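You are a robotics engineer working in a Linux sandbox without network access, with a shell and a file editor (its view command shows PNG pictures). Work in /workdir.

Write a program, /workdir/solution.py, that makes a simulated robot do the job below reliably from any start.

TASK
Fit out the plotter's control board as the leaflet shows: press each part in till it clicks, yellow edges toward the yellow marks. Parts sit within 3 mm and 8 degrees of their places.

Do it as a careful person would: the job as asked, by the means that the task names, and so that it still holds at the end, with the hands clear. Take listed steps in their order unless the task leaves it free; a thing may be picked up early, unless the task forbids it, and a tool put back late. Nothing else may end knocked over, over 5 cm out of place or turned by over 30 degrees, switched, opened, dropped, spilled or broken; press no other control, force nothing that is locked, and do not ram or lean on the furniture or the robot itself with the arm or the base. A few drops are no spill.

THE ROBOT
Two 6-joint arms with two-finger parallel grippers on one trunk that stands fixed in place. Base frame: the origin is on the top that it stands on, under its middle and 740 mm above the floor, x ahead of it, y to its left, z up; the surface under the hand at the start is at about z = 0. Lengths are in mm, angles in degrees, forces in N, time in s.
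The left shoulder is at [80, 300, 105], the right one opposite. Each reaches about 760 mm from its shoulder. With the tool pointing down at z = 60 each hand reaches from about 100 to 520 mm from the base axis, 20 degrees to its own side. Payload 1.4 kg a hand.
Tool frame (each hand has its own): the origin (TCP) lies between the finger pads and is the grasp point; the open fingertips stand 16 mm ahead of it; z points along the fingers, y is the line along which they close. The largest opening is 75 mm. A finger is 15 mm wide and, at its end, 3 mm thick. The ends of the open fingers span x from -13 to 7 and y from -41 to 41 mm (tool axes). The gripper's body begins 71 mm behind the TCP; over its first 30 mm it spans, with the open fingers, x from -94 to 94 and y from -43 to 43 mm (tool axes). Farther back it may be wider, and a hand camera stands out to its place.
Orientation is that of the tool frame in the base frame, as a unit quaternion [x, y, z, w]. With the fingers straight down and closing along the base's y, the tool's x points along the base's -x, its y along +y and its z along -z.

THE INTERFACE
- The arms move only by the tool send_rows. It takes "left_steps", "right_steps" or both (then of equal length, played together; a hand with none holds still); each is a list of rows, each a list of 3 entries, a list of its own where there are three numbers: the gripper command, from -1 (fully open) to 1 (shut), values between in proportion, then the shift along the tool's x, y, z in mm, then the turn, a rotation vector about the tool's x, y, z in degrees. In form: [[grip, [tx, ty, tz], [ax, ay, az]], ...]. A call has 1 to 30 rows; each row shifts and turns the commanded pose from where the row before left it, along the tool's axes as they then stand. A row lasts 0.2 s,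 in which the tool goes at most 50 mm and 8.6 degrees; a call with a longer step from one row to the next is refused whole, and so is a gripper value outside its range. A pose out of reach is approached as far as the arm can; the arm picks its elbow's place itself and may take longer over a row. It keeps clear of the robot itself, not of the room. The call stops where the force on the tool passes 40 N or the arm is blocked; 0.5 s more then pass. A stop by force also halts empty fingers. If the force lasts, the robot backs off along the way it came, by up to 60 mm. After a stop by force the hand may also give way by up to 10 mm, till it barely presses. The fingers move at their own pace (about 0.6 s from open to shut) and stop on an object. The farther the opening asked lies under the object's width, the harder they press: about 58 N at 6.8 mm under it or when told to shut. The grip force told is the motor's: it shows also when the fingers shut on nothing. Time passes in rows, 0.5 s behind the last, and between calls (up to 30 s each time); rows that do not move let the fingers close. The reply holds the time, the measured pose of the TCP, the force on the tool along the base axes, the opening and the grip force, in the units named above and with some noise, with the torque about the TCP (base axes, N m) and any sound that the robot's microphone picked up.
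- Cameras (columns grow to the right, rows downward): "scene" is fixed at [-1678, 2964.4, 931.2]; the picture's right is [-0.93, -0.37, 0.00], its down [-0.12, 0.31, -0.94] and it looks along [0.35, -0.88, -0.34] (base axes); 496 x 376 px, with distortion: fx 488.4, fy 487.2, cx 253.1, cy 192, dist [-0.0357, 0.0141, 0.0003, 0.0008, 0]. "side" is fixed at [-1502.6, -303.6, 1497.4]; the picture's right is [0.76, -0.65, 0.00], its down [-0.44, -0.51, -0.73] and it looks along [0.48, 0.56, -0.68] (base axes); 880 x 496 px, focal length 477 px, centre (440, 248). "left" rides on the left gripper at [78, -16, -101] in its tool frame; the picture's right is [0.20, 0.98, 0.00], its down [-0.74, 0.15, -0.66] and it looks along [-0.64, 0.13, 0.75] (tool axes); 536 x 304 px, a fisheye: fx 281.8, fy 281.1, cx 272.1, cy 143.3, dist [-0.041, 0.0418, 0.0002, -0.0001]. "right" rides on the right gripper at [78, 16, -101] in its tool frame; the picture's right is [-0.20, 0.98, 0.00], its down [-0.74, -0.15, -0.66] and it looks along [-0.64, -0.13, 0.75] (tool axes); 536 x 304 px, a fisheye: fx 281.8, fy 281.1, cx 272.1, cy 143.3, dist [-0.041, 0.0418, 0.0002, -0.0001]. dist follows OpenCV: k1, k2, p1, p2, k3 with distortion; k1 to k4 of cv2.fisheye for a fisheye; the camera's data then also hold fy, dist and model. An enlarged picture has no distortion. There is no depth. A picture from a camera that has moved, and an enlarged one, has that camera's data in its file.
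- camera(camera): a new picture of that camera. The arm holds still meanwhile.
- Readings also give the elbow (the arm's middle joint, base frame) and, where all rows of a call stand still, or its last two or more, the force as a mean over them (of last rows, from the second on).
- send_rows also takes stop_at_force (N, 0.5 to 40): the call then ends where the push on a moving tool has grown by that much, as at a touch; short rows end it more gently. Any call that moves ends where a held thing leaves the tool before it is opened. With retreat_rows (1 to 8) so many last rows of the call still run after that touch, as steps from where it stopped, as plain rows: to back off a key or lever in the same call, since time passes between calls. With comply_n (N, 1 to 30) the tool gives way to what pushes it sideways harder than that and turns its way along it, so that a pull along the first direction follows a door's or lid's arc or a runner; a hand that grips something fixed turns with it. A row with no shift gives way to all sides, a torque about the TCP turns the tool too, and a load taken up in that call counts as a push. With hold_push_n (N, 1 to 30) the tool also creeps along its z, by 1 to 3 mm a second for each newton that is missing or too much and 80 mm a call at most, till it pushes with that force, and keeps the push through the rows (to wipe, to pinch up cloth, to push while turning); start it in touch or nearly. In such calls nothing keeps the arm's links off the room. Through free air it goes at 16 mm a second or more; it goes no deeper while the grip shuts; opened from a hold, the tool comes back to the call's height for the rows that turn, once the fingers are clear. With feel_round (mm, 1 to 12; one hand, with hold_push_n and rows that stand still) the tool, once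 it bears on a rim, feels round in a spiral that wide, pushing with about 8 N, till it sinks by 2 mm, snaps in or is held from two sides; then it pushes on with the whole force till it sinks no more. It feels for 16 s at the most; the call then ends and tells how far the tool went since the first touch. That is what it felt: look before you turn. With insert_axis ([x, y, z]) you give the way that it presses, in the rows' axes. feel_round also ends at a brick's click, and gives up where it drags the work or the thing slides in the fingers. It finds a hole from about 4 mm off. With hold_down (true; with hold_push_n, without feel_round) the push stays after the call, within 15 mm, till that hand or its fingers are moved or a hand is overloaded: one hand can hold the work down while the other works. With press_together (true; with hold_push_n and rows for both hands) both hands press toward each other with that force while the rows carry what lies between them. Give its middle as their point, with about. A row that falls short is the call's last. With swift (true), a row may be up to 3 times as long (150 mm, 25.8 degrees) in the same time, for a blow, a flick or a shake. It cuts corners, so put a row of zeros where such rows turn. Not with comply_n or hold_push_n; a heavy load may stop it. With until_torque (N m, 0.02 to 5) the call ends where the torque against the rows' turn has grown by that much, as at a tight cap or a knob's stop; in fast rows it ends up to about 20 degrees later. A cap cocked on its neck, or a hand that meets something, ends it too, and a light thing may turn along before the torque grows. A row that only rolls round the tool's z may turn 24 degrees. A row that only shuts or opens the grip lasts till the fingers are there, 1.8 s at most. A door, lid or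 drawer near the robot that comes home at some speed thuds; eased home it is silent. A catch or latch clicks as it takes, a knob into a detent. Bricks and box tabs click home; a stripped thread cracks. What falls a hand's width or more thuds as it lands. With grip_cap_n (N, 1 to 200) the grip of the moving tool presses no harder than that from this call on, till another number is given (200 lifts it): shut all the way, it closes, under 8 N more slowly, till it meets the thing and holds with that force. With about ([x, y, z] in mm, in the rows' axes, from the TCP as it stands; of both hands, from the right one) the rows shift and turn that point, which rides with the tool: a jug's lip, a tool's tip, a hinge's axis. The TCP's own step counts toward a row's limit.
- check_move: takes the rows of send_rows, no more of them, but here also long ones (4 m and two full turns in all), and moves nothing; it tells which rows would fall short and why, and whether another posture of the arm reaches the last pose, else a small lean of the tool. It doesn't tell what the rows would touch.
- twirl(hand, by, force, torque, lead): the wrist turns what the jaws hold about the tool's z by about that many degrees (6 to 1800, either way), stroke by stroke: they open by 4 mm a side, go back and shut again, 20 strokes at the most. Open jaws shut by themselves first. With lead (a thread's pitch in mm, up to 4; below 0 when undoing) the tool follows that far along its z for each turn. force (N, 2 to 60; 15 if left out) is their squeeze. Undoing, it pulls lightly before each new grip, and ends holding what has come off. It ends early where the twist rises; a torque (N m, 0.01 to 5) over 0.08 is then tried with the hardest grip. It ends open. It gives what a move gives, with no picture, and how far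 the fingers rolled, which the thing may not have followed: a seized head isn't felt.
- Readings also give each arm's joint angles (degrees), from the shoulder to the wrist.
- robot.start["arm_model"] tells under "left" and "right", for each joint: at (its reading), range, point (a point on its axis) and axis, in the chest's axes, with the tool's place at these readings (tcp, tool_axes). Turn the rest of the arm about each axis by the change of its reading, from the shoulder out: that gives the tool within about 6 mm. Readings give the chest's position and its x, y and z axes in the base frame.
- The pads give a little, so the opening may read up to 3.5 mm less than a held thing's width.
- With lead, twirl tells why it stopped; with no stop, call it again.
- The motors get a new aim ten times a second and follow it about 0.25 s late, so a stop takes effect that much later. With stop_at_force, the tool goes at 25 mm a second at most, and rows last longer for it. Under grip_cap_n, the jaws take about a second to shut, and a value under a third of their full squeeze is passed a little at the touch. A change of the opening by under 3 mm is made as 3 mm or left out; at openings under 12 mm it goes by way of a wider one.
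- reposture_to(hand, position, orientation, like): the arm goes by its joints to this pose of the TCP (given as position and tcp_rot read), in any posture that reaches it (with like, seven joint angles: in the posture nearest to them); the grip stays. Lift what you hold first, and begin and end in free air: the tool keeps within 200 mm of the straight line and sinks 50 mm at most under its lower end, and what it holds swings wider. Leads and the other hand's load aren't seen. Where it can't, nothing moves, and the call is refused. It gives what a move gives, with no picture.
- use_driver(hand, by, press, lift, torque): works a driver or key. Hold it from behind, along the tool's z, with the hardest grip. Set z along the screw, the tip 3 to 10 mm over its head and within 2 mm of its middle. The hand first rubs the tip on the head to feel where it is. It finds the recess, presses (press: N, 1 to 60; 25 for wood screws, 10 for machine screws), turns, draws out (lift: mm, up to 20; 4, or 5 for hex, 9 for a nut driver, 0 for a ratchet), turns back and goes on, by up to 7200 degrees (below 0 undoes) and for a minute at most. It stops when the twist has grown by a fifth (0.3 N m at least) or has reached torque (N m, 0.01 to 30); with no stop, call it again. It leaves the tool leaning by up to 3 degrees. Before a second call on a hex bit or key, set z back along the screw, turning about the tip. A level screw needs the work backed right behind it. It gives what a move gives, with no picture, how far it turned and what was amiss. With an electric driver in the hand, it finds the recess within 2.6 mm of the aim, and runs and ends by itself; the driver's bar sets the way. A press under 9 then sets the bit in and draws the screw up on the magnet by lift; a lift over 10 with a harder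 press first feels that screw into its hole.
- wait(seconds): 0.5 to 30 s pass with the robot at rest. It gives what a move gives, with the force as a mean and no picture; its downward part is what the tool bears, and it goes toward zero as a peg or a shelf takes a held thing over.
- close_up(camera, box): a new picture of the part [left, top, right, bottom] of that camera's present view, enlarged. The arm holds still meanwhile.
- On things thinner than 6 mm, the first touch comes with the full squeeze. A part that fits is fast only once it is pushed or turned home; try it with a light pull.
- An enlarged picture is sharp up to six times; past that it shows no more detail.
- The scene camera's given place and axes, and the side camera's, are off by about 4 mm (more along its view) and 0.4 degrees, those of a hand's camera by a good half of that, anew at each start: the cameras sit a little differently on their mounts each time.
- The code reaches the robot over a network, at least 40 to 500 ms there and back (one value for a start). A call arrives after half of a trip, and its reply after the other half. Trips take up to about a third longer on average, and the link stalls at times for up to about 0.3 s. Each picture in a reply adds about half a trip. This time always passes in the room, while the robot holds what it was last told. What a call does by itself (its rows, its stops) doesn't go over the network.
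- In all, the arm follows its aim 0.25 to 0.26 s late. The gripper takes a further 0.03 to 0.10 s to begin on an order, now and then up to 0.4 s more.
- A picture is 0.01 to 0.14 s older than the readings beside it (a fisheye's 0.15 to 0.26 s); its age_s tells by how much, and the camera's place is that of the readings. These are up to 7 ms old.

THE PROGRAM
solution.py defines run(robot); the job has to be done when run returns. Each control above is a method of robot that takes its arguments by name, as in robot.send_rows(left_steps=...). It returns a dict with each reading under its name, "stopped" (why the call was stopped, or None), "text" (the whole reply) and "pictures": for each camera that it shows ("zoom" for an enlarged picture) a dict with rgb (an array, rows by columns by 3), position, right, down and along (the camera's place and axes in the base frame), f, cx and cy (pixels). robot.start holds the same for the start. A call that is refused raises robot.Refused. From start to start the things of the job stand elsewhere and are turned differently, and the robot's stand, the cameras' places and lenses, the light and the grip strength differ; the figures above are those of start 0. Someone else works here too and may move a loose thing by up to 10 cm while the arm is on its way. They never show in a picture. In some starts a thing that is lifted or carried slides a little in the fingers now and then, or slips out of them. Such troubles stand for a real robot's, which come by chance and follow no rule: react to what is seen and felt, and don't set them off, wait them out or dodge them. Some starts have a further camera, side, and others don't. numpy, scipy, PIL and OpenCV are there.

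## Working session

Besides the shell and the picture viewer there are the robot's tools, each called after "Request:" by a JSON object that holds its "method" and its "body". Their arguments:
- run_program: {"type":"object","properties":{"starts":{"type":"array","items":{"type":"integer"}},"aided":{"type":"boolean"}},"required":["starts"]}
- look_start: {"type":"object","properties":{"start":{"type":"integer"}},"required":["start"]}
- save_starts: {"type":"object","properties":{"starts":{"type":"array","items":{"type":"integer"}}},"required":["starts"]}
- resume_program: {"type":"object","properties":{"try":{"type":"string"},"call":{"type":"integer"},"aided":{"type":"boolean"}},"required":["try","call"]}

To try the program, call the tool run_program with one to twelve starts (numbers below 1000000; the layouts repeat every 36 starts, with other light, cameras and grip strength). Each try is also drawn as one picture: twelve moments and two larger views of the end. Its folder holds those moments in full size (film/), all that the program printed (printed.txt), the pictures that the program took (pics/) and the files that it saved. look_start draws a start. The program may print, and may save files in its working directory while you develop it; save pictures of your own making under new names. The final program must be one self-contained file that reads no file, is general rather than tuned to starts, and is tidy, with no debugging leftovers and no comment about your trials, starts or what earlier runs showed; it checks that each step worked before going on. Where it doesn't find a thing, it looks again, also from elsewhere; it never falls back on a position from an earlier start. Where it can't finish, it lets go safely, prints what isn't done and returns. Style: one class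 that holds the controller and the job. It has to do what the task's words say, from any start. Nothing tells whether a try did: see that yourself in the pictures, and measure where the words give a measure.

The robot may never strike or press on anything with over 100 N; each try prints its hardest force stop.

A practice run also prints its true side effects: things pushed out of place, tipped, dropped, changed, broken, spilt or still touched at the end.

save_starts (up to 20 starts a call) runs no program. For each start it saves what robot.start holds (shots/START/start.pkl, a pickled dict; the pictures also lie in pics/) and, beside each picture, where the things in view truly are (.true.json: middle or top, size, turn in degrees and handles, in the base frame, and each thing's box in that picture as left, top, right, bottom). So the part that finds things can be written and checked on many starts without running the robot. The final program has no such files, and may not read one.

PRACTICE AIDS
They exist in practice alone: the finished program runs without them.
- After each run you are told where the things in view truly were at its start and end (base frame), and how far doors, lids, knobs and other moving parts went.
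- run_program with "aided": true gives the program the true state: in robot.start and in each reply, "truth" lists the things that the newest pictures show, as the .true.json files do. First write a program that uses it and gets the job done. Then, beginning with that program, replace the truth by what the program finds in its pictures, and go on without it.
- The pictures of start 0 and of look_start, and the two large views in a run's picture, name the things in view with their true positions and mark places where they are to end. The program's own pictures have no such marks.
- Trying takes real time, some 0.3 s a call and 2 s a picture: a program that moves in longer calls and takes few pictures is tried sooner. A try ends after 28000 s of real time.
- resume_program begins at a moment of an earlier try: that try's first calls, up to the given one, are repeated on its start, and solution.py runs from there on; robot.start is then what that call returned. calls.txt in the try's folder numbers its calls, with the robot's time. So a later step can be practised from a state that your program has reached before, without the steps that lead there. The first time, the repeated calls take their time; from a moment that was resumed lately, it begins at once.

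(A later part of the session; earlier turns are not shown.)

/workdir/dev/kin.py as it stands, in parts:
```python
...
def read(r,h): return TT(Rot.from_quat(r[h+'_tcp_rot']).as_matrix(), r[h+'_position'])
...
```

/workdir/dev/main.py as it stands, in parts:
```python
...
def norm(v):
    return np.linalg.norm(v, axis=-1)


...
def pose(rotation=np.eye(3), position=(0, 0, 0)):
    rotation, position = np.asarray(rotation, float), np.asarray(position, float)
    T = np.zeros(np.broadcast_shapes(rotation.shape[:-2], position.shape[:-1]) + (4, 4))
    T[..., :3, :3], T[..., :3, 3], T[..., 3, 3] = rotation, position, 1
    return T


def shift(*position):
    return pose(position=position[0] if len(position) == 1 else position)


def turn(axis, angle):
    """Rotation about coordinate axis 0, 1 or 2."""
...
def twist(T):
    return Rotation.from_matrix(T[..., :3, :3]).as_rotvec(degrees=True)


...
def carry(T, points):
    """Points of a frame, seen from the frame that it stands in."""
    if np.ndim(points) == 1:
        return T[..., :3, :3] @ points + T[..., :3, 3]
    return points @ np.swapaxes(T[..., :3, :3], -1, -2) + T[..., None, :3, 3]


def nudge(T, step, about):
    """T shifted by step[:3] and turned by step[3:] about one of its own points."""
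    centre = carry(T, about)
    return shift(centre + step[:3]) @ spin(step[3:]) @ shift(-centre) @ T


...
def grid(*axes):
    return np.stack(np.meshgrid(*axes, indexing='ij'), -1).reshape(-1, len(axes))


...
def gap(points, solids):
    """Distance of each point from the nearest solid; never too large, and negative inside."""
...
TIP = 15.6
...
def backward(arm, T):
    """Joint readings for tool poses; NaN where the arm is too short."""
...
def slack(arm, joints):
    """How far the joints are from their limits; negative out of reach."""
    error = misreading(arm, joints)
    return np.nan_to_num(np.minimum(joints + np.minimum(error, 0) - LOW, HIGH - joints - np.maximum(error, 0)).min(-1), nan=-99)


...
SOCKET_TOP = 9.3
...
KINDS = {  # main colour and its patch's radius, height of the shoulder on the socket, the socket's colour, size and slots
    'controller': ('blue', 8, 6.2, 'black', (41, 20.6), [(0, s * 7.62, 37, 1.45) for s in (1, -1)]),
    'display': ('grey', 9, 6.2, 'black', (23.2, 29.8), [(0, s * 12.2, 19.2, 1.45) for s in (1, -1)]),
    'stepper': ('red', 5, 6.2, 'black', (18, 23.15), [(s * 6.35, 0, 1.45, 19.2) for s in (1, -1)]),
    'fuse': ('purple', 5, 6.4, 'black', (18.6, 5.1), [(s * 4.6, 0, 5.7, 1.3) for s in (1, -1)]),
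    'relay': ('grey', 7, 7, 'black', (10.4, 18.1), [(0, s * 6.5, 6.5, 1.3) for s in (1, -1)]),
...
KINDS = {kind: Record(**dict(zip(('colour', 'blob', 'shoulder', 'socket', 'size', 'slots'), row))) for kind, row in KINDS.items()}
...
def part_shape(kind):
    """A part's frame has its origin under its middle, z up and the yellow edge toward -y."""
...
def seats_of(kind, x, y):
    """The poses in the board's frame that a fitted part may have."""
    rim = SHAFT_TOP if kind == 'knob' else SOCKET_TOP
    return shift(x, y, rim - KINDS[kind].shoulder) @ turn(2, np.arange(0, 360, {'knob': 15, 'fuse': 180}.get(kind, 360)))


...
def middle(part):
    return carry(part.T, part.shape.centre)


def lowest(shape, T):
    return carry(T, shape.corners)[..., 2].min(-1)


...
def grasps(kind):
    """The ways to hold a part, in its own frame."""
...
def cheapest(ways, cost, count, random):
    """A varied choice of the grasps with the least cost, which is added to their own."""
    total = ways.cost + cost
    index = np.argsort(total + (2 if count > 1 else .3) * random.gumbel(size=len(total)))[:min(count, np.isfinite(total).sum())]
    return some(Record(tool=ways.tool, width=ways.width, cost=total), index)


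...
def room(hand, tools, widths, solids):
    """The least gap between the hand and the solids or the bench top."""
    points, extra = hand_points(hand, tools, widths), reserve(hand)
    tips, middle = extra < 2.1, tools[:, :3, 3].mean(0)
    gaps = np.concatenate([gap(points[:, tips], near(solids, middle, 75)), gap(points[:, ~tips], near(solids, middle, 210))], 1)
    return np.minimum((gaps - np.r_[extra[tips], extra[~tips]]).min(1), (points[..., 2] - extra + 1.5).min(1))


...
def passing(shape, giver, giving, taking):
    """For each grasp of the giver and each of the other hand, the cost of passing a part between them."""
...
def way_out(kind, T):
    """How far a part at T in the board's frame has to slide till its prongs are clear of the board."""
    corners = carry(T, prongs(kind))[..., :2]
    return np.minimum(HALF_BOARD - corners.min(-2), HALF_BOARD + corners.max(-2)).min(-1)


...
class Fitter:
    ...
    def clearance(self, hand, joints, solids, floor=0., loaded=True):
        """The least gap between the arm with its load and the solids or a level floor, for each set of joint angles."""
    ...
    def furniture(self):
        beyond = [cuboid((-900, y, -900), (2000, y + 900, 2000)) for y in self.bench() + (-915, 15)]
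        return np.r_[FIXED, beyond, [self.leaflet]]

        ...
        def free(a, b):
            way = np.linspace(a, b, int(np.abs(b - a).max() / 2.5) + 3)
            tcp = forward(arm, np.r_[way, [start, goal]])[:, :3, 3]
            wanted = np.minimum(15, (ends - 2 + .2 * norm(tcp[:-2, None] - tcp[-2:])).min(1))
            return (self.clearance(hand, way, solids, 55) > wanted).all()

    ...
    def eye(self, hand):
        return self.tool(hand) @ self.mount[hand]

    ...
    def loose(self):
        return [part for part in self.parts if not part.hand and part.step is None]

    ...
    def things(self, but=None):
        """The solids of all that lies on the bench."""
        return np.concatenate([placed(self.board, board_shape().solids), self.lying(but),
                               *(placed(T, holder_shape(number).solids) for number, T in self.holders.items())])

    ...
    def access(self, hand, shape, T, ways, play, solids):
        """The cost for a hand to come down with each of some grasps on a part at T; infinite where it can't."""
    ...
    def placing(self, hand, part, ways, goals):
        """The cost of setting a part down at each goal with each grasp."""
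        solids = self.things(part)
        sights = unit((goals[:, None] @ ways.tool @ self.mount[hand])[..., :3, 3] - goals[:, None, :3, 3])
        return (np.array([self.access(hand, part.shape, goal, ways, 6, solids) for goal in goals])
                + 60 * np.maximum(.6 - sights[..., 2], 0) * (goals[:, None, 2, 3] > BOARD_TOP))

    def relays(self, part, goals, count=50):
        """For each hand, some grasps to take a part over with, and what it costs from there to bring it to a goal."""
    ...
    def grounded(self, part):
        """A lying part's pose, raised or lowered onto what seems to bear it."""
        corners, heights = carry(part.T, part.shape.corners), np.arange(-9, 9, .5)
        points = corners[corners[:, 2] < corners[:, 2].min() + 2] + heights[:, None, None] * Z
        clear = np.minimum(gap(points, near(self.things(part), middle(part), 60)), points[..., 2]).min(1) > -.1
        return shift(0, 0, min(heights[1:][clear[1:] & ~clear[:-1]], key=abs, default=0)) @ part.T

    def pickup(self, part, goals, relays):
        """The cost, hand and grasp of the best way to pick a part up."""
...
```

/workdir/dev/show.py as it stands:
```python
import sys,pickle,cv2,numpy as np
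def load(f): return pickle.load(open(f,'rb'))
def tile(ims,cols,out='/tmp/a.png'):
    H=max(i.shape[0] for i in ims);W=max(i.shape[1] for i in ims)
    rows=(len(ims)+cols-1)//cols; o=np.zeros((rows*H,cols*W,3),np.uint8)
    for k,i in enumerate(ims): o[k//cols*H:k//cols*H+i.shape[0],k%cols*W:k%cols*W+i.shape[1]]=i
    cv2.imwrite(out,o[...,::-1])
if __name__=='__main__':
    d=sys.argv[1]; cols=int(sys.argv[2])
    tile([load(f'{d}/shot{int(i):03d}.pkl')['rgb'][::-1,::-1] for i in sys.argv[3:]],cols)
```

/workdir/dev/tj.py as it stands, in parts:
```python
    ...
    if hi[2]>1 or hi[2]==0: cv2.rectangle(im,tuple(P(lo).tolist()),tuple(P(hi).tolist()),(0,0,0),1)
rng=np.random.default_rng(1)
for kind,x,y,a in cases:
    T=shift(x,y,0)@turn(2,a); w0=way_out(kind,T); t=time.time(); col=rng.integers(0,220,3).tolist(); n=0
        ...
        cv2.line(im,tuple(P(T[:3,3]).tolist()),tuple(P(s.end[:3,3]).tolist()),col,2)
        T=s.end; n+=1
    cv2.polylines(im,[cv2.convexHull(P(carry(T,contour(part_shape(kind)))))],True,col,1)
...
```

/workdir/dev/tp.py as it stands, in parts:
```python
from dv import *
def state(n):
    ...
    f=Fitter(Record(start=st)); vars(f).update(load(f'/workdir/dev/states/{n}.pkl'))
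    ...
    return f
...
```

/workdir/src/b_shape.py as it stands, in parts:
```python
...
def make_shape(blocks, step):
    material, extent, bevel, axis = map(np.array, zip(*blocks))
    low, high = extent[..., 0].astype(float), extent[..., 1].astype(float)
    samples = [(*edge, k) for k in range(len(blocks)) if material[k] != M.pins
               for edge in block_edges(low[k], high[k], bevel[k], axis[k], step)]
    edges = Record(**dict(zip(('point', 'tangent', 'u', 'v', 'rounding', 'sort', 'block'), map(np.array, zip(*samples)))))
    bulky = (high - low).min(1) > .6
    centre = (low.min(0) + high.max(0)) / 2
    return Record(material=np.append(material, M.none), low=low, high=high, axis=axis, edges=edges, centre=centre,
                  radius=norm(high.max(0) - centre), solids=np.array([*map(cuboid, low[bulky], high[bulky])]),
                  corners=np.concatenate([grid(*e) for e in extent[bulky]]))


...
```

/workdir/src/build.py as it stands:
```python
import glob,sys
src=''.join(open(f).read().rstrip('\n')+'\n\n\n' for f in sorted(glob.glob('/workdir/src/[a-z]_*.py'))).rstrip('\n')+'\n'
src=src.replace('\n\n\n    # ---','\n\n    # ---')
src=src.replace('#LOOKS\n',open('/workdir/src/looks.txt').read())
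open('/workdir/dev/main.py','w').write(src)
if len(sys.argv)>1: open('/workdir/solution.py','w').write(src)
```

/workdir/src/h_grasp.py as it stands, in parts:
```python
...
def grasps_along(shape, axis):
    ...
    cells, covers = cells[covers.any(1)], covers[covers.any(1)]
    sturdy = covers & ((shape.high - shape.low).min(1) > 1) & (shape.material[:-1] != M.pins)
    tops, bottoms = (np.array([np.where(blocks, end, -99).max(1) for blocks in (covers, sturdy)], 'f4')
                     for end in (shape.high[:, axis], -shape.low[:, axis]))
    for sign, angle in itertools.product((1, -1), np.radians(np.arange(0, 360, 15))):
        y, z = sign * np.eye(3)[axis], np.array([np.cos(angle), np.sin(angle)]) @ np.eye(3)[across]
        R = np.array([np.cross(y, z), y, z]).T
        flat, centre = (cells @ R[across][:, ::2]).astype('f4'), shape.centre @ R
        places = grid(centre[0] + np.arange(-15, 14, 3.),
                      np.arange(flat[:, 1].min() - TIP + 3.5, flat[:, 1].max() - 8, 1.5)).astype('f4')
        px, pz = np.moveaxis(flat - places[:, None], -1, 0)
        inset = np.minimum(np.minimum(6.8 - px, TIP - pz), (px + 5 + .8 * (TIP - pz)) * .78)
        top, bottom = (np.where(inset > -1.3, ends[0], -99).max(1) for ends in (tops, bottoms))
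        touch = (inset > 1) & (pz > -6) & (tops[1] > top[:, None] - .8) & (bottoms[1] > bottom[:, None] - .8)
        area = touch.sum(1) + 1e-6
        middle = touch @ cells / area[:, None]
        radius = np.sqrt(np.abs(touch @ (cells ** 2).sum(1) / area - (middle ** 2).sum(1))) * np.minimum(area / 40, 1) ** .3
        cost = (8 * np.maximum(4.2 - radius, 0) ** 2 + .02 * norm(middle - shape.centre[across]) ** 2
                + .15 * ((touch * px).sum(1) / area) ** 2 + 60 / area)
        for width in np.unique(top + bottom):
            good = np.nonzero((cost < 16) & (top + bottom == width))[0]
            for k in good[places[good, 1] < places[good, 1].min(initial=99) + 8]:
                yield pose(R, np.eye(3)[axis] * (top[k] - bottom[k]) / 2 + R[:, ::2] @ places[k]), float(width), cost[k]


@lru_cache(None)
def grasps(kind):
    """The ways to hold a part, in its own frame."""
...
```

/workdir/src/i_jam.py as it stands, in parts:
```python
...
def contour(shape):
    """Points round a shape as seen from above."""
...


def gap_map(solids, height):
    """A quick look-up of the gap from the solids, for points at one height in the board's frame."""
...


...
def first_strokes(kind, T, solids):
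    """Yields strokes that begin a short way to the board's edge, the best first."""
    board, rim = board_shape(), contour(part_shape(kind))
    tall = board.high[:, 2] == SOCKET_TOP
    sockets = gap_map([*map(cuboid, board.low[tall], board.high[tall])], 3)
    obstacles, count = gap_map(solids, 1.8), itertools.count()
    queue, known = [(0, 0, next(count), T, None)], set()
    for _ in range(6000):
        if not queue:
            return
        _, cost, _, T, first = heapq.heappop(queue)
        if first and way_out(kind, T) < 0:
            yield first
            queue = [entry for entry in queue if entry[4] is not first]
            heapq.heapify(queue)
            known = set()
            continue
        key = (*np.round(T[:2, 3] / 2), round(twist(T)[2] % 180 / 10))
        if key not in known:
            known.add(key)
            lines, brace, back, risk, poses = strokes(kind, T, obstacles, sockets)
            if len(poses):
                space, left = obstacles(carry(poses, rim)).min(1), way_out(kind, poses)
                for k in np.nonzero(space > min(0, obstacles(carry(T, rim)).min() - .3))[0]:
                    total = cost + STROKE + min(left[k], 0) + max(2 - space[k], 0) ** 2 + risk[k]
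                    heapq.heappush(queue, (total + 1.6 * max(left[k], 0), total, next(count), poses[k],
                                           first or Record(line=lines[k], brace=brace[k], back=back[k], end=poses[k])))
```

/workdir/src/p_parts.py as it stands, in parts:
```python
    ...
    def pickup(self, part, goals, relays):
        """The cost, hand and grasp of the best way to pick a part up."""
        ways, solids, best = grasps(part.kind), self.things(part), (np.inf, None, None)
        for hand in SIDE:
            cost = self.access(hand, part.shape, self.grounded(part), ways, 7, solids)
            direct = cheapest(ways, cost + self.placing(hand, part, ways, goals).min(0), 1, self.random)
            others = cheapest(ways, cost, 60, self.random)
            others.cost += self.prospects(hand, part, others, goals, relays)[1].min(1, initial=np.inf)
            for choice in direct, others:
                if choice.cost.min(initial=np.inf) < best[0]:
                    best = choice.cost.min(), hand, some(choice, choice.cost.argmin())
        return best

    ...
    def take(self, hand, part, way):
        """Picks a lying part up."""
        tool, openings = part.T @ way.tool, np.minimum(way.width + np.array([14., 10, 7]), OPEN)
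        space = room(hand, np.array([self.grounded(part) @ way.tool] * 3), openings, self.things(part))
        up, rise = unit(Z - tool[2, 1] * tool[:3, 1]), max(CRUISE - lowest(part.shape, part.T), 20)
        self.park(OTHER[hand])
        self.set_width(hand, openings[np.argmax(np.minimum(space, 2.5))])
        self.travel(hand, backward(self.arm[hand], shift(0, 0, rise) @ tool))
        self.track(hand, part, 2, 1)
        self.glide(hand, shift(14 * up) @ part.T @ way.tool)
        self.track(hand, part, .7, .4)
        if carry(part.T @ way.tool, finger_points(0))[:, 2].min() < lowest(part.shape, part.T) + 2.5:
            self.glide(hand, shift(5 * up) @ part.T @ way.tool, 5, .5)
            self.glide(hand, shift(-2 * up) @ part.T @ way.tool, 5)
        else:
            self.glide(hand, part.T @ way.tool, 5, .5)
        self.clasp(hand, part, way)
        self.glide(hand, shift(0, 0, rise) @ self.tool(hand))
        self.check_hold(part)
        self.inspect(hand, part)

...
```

View /tmp/a.png

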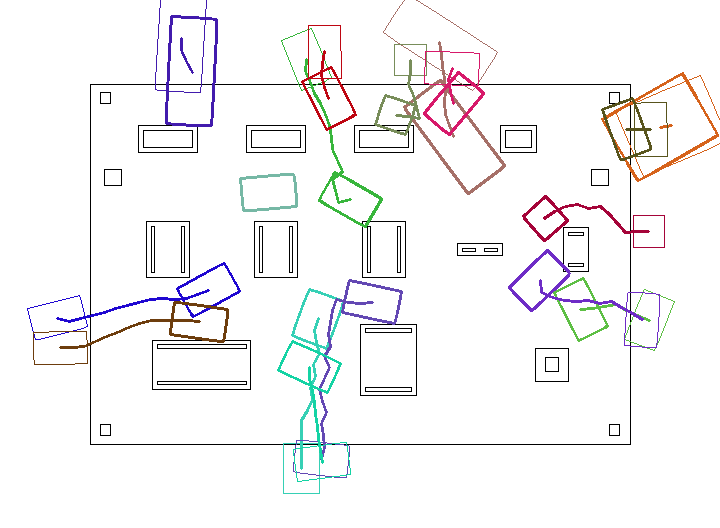

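```bash
cd /workdir; python3 - <<'E'
s=open('src/i_jam.py').read()
s=s.replace("""    for _ in range(6000):
        if not queue:
            return
""","""    while queue and len(known) < 4000:
""")
s=s.replace("key = (*np.round(T[:2, 3] / 2), round(twist(T)[2] % 180 / 10))","key = (*np.round(T[:2, 3] / 2.5), round(twist(T)[2] % 180 / 15))")
s=s.replace("total + 1.6 * max(left[k], 0)","total + 2 * max(left[k], 0)")
open('src/i_jam.py','w').write(s)
s=open('dev/tj.py').read()
s=s.replace("rng=np.random.default_rng(1)\n","""rng=np.random.default_rng(int(sys.argv[1]))
cases=[cases[k] for k in (7,5)][:int(sys.argv[1])%2*2]
while len(cases)<16:
    c=(rng.choice(['motor plug']*3+['power plug','stepper','stepper','controller','display','relay','fuse']),*rng.uniform((-110,-70,0),(110,70,360)).round())
    if gap(carry(shift(c[1],c[2],3)@turn(2,c[3]),np.r_[contour(part_shape(c[0])),[[0,0,0]]]),b.solids).min()>0: cases.append(c)
""").replace("T=s.end; n+=1","T=nudge(s.end,rng.normal(size=6)*(.5,.5,0,0,0,3),np.zeros(3)); n+=1")
open('dev/tj.py','w').write(s)
E
python3 src/build.py; cd dev; (timeout 550 python3 tj.py 1 > /tmp/j1 &  timeout 550 python3 tj.py 2 > /tmp/j2; wait); paste /tmp/j1 /tmp/j2 | sed 's/\.0 / /g'
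```

```text
motor plug -38 30 out 49 path 99 left -1 cpu 24.4	motor plug 22 32 out 53 path 57 left -3 cpu 1.5
power plug 15 62 out 19 path 31 left -4 cpu 0.8	fuse 29 65 out 17 path 11 left -4 cpu 0.3
stepper 99 -50 out 23 path 0 left 23 cpu 0.1	stepper -24 -44 out 42 path 39 left -1 cpu 1.0
motor plug -3 67 out 13 path 14 left -6 cpu 0.3	motor plug 40 49 out 36 path 31 left -4 cpu 0.9
motor plug 27 39 out 45 path 43 left -2 cpu 1.0	motor plug 74 -16 out 49 path 51 left -4 cpu 1.5
stepper 40 40 out 45 path 42 left -3 cpu 1.0	controller 96 35 out 36 path 0 left 36 cpu 1.5
relay -50 -69 out 12 path 14 left -6 cpu 0.4	motor plug -45 -69 out 16 path 10 left -5 cpu 0.3
fuse -56 38 out 44 path 37 left -3 cpu 0.9	motor plug -86 -62 out 17 path 0 left 17 cpu 0.1
relay -27 -26 out 54 path 51 left -4 cpu 1.4	power plug -40 -63 out 18 path 16 left -4 cpu 0.4
display -23 -69 out 16 path 16 left -4 cpu 0.4	fuse 60 -61 out 21 path 15 left -5 cpu 0.4
motor plug -17 -55 out 29 path 22 left -3 cpu 0.5	motor plug 37 56 out 28 path 25 left -0 cpu 0.5
relay 58 28 out 54 path 62 left -3 cpu 1.8	stepper 65 -63 out 22 path 21 left -4 cpu 0.4
relay 51 -44 out 38 path 34 left -1 cpu 0.8	stepper -109 57 out 15 path 0 left 15 cpu 0.1
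fuse 28 27 out 49 path 50 left -5 cpu 1.4	relay -56 20 out 62 path 84 left -6 cpu 9.7
fuse -42 -15 out 63 path 63 left -2 cpu 1.5	motor plug 101 29 out 15 path 5 left 21 cpu 3.0
motor plug 31 -17 out 67 path 65 left -0 cpu 1.7	motor plug 4 25 out 54 path 74 left -1 cpu 5.1
```

```bash
cd /workdir; python3 - <<'E'
s=open('src/i_jam.py').read()
s=s.replace("tall = board.high[:, 2] == SOCKET_TOP","tall = (board.high[:, 2] > 7) & (board.low[:, 2] == 0) & (board.axis < 0)")
s=s.replace("gap_map(solids, 1.8)","gap_map(solids, 2.4)")
s=s.replace("space > min(0, obstacles(carry(T, rim)).min() - .3)","space > min(-1.5, obstacles(carry(T, rim)).min() - .2)")
s=s.replace("max(2 - space[k], 0) ** 2 + risk[k]","max(2 - space[k], 0) ** 2.5 + risk[k]")
open('src/i_jam.py','w').write(s)
E
python3 src/build.py; cd dev; (timeout 550 python3 tj.py 1 > /tmp/j1 &  timeout 550 python3 tj.py 2 > /tmp/j2; wait);(timeout 550 python3 tj.py 4 > /tmp/j3 &  timeout 550 python3 tj.py 6 > /tmp/j4; wait); cat /tmp/j[1-4] | sed 's/\.0 / /g' | awk '$(NF-2)>0 || $NF>8'; cat /tmp/j[1-4] | wc -l
```

```text
motor plug -38 30 out 49 path 88 left -2 cpu 28.5
motor plug -86 -62 out 17 path 0 left 17 cpu 0.4
stepper -109 57 out 15 path 0 left 15 cpu 0.2
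motor plug -58 1 out 65 path 90 left -5 cpu 13.7
64
```

```bash
cd /workdir/dev; cat > tp2.py <<'E'
from tp import *
for n in map(int,sys.argv[1:]):
    f=state(n); out=[]; t=time.time()
    f.parts=[p for p in f.parts if not((inv(f.board)@p.T)[2,3]<-3 and p.T[2,2]>.9 and way_out(p.kind,inv(f.board)@p.T)>0)]
    for step,(kind,x,y) in enumerate(STEPS):
        goals=f.board@seats_of(kind,x,y); ch=[p for p in f.loose() if p.kind==kind]
        if not ch: continue
        rel=f.relays(ch[0],goals); (c,h,w),p=min(((f.pickup(p,goals,rel),p) for p in ch),key=lambda a:a[0][0])
        if c>100:
            W=grasps(kind); acc={h:f.access(h,p.shape,f.grounded(p),W,7,f.things(p)) for h in SIDE}; free={h:f.access(h,p.shape,f.grounded(p),W,7,np.zeros((0,12,4))) for h in SIDE}
            pl={h:f.placing(h,p,W,goals).min(0) for h in SIDE}; best=[]
            for h in SIDE:
                a=cheapest(W,acc[h],300,f.random); b=cheapest(W,pl[OTHER[h]],300,f.random)
                best.append((a.cost[:,None]+25+passing(p.shape,h,a,b)+b.cost).min(initial=np.inf))
            out.append(f'{kind[:4]}:{c:.0f} {middle(p).round().astype(int).tolist()} up{up(p.T).round(1).tolist()} low {lowest(p.shape,p.T):.0f} acc{[int(np.isfinite(acc[h]).sum()) for h in SIDE]} free{[int(np.isfinite(free[h]).sum()) for h in SIDE]} pl{[int(np.isfinite(pl[h]).sum()) for h in SIDE]} best {np.round(best)}')
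        p.T=goals[0]; p.step=step
    for o in out: print(n,o,flush=True)
E
sed -i 's/^from dv import \*/from dv import *\nup=lambda T:T[2,:3]/' tp.py
(timeout 570 python3 tp2.py 0 1 4 5 6 9 2 3 7 8 > /tmp/j1 &  timeout 570 python3 tp2.py 11 15 16 17 18 19 10 12 13 14 > /tmp/j2; wait); cat /tmp/j1 /tmp/j2
```

```text
0 fuse:inf [273, 174, 3] up[-0.0, 1.0, 0.0] low 0 acc[0, 0] free[6, 0] pl[425, 447] best [inf inf]
1 fuse:inf [474, 85, 3] up[0.0, 1.0, 0.0] low 0 acc[1, 0] free[1, 0] pl[152, 660] best [inf inf]
1 powe:inf [336, -244, 13] up[1.0, 0.0, -0.0] low 7 acc[0, 22] free[3, 359] pl[0, 354] best [inf inf]
4 powe:inf [489, 114, 8] up[1.0, 0.0, 0.0] low 2 acc[60, 3] free[72, 3] pl[282, 81] best [98. 66.]
5 fuse:inf [490, -93, 5] up[-0.0, -1.0, 0.0] low 3 acc[0, 0] free[0, 0] pl[48, 638] best [inf inf]
6 step:inf [155, 349, 13] up[0.0, 0.0, -1.0] low 0 acc[0, 0] free[0, 0] pl[275, 145] best [inf inf]
9 step:inf [367, -44, 13] up[1.0, 0.0, -0.2] low 5 acc[0, 0] free[73, 87] pl[70, 381] best [inf inf]
9 fuse:inf [388, 8, 5] up[-0.0, 1.0, 0.0] low 2 acc[2, 1] free[2, 1] pl[48, 565] best [inf inf]
9 powe:101 [475, -176, 9] up[1.0, 0.0, -0.0] low 2 acc[0, 64] free[0, 95] pl[0, 378] best [inf inf]
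7 knob:108 [420, -177, 5] up[-0.1, 1.0, -0.3] low -8 acc[6, 4] free[6, 4] pl[372, 588] best [108.  inf]
11 step:inf [411, 14, 10] up[0.9, 0.4, -0.1] low -0 acc[1, 0] free[2, 0] pl[227, 222] best [inf inf]
11 fuse:inf [438, 138, 5] up[0.0, 1.0, 0.0] low 3 acc[2, 0] free[2, 0] pl[427, 445] best [inf inf]
15 step:inf [218, 362, 14] up[1.0, -0.0, -0.1] low 7 acc[0, 0] free[23, 0] pl[334, 146] best [inf inf]
16 cont:inf [86, 64, 11] up[0.0, -0.0, 1.0] low 8 acc[0, 0] free[0, 0] pl[243, 178] best [inf inf]
16 fuse:inf [244, 121, 4] up[0.0, 1.0, 0.0] low 2 acc[0, 0] free[13, 1] pl[447, 573] best [inf inf]
17 cont:inf [442, -46, 11] up[-0.0, -0.0, 1.0] low 8 acc[0, 0] free[0, 1] pl[243, 183] best [inf inf]
17 disp:inf [525, 38, 21] up[0.6, 0.7, -0.4] low -2 acc[0, 0] free[0, 0] pl[224, 201] best [inf inf]
17 fuse:inf [365, 248, 11] up[-0.0, 1.0, 0.0] low 8 acc[0, 0] free[25, 0] pl[364, 565] best [inf inf]
18 powe:inf [122, -362, 9] up[1.0, 0.0, 0.0] low 3 acc[0, 0] free[0, 0] pl[67, 338] best [inf inf]
19 cont:inf [419, 280, 10] up[0.0, -0.0, 1.0] low 7 acc[0, 0] free[0, 0] pl[410, 19] best [inf inf]
19 fuse:inf [115, 422, 3] up[-0.0, 1.0, 0.0] low 1 acc[0, 0] free[0, 0] pl[571, 336] best [inf inf]
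13 powe:104 [213, -41, 15] up[1.0, 0.0, -0.0] low 8 acc[4, 0] free[197, 318] pl[179, 208] best [inf inf]
```

```bash
cd /workdir; python3 - <<'E'
s=open('src/b_shape.py').read()
s=s.replace("bulky = (high - low).min(1) > .6","bulky = (high - low).min(1) > .5")
open('src/b_shape.py','w').write(s)
s=open('src/h_grasp.py').read()
a=s.index("        places = grid(centre[0]"); b=s.index("        px, pz =")
s=s[:a]+"""        depths = np.arange(flat[:, 1].min() - TIP + 3.2, flat[:, 1].max() - 8)
        places = grid(centre[0] + np.arange(-15, 14, 3.), depths).astype('f4')
"""+s[b:]
a=s.index("        cost = (8 * np.maximum"); b=s.index("@lru_cache(None)\ndef grasps(")
s=s[:a]+"""        cost = (4 * np.maximum(4.4 - radius, 0) ** 2 + .02 * norm(middle - shape.centre[across]) ** 2
                + .12 * ((touch * px).sum(1) / area) ** 2 + 60 / area)
        for width in np.unique(top + bottom):
            costs = np.where(top + bottom == width, cost, np.inf).reshape(-1, len(depths))
            shallower = np.minimum.accumulate(np.c_[np.full(len(costs), 26), costs[:, :-1]], 1)
            for k in np.flatnonzero(costs < shallower - 1):
                yield pose(R, np.eye(3)[axis] * (top[k] - bottom[k]) / 2 + R[:, ::2] @ places[k]), float(width), cost[k]


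"""+s[b:]
open('src/h_grasp.py','w').write(s)
s=open('src/p_parts.py').read()
s=s.replace("self.grounded(part), ways, 7, solids)","self.grounded(part), ways, 5, solids)").replace("np.array([14., 10, 7])","np.array([14., 10, 7, 5])").replace("way.tool] * 3), openings","way.tool] * 4), openings").replace("np.minimum(space, 2.5))","np.minimum(space, openings / 5 - way.width / 5))")
open('src/p_parts.py','w').write(s)
E
python3 src/build.py; cd dev; sed -i 's/W,7,/W,5,/g' tp2.py; python3 -c "
from dv import *
t=time.time();print({k:len(grasps(k).cost) for k in KINDS},time.time()-t)"
(timeout 560 python3 tp2.py 0 1 4 5 6 9 2 3 7 8 > /tmp/j1 &  timeout 560 python3 tp2.py 11 15 16 17 18 19 10 12 13 14 > /tmp/j2; wait); cat /tmp/j1 /tmp/j2
```

```text
{'controller': 3282, 'display': 4433, 'stepper': 3716, 'fuse': 3301, 'relay': 7383, 'motor plug': 6669, 'power plug': 5661, 'knob': 1278} 3.3188796043395996
5 fuse:inf [490, -93, 5] up[-0.0, -1.0, 0.0] low 3 acc[0, 0] free[0, 0] pl[63, 814] best [inf inf]
6 step:inf [155, 349, 13] up[0.0, 0.0, -1.0] low 0 acc[0, 0] free[0, 0] pl[426, 250] best [inf inf]
9 step:inf [367, -44, 13] up[1.0, 0.0, -0.2] low 5 acc[0, 0] free[50, 71] pl[126, 663] best [inf inf]
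11 step:inf [411, 14, 10] up[0.9, 0.4, -0.1] low -0 acc[5, 0] free[8, 0] pl[382, 382] best [inf inf]
15 step:inf [218, 362, 14] up[1.0, -0.0, -0.1] low 7 acc[0, 0] free[22, 0] pl[539, 227] best [inf inf]
17 disp:inf [525, 38, 21] up[0.6, 0.7, -0.4] low -2 acc[0, 0] free[0, 0] pl[461, 420] best [inf inf]
18 powe:inf [122, -362, 9] up[1.0, 0.0, 0.0] low 3 acc[0, 0] free[0, 0] pl[91, 538] best [inf inf]
19 fuse:inf [115, 422, 3] up[-0.0, 1.0, 0.0] low 1 acc[0, 0] free[0, 0] pl[722, 461] best [inf inf]
```

```bash
cd /workdir/dev; cat > tp3.py <<'E'
from tp import *
for n,c in [(5,(490,-93)),(6,(155,349)),(18,(122,-362)),(19,(115,422)),(9,(367,-44)),(11,(411,14)),(15,(218,362)),(17,(525,38))]:
    f=state(n); p=min(f.parts,key=lambda p:norm(middle(p)[:2]-c)); W=grasps(p.kind); T=f.grounded(p); h='left' if c[1]>0 else 'right'
    tools=T@W.tool; k=np.nonzero((tools[:,2,2]<-.6)&(np.abs(tools[:,2,1])<.5))[0]; o=[len(k)]
    j=backward(f.arm[h],np.array([tools[k],shift(0,0,55)@tools[k]])); r=slack(f.arm[h],j); o.append((r>1.5).sum(1).tolist()); m=r.min(0)>1.5; k=k[m]; j=j[:,m]
    if len(k):
        sp0=room(h,tools[k],W.width[k]+5,np.zeros((0,12,4))); m=sp0>.3; k=k[m]; j=j[:,m]; o.append(len(k))
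    if len(k):
        sp=room(h,tools[k],W.width[k]+5,f.things(p)); fr=f.clearance(h,j,f.furniture(),-99,False).min(0); own=f.clearance(h,j,np.zeros((0,12,4)),-99,False).min(0)
        o+=['room',np.sort(sp)[::-1][:3].round(1),'free',np.sort(fr)[::-1][:3].round(),'own',np.sort(own)[::-1][:2].round()]
    t=min([t for t in f.known if NAMES.get(t['name'])==p.kind],key=lambda t:norm(t['centre']-middle(p)))
    print(n,p.kind,*o,'dz %.1f'%(T-p.T)[2,3],'truth',t['centre'],t.get('tilt'),'leaflet gap %.0f'%gap(middle(p),[f.leaflet]),'board',carry(inv(f.board),middle(p)).round())
E
sed -i 's/^up=lambda T:T\[2,:3\]/up=lambda T:T[2,:3]\nfrom harness import NAMES/' tp.py; python3 tp3.py
```

```text
5 fuse 280 [72, 67] 4 room [-0.5 -0.5 -0.5] free [7. 7. 6.] own [99. 99.] dz -2.5 truth [487.0, -93.0, 2.0] 87 leaflet gap 46 board [-78. 164. -13.]
6 stepper 677 [403, 354] 291 room [18.2 18.2 18.2] free [-3. -3. -4.] own [-3. -3.] dz -0.5 truth [167.0, 344.0, 13.0] 180 leaflet gap 341 board [-267. -159.   -5.]
18 power plug 1059 [643, 576] 399 room [10.8 10.8 10.7] free [-10. -10. -10.] own [-2. -3.] dz -2.5 truth [130.0, -361.0, 6.0] 90 leaflet gap 381 board [ 293. -199.   -9.]
19 fuse 296 [206, 187] 35 room [2.5 2.4 2.4] free [ 0. -0. -0.] own [32. 32.] dz -0.5 truth [110.0, 419.0, 2.0] 87 leaflet gap 342 board [-241. -169.  -15.]
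9 stepper 359 [117, 85] 71 room [-0.4 -0.5 -0.5] free [106. 106. 106.] own [110. 109.] dz -0.5 truth [374.0, -47.0, 12.0] 97 leaflet gap 166 board [-125.   48.   -5.]
11 stepper 326 [40, 16] 8 room [3.8 3.5 3.4] free [74. 73. 73.] own [93. 93.] dz 0.5 truth [416.0, 16.0, 11.0] 98 leaflet gap 137 board [15. 91. -8.]
15 stepper 391 [213, 225] 148 room [3.  2.2 1.9] free [17. 17. 16.] own [17. 17.] dz -1.5 truth [214.0, 358.0, 12.0] 97 leaflet gap 341 board [-231. -112.   -4.]
17 display 180 [35, 35] 35 room [29.7 28.8 28.4] free [-7. -8. -8.] own [116. 115.] dz 2.0 truth [249.0, 68.0, 19.0] 0 leaflet gap 5 board [-58. 208.   3.]
```

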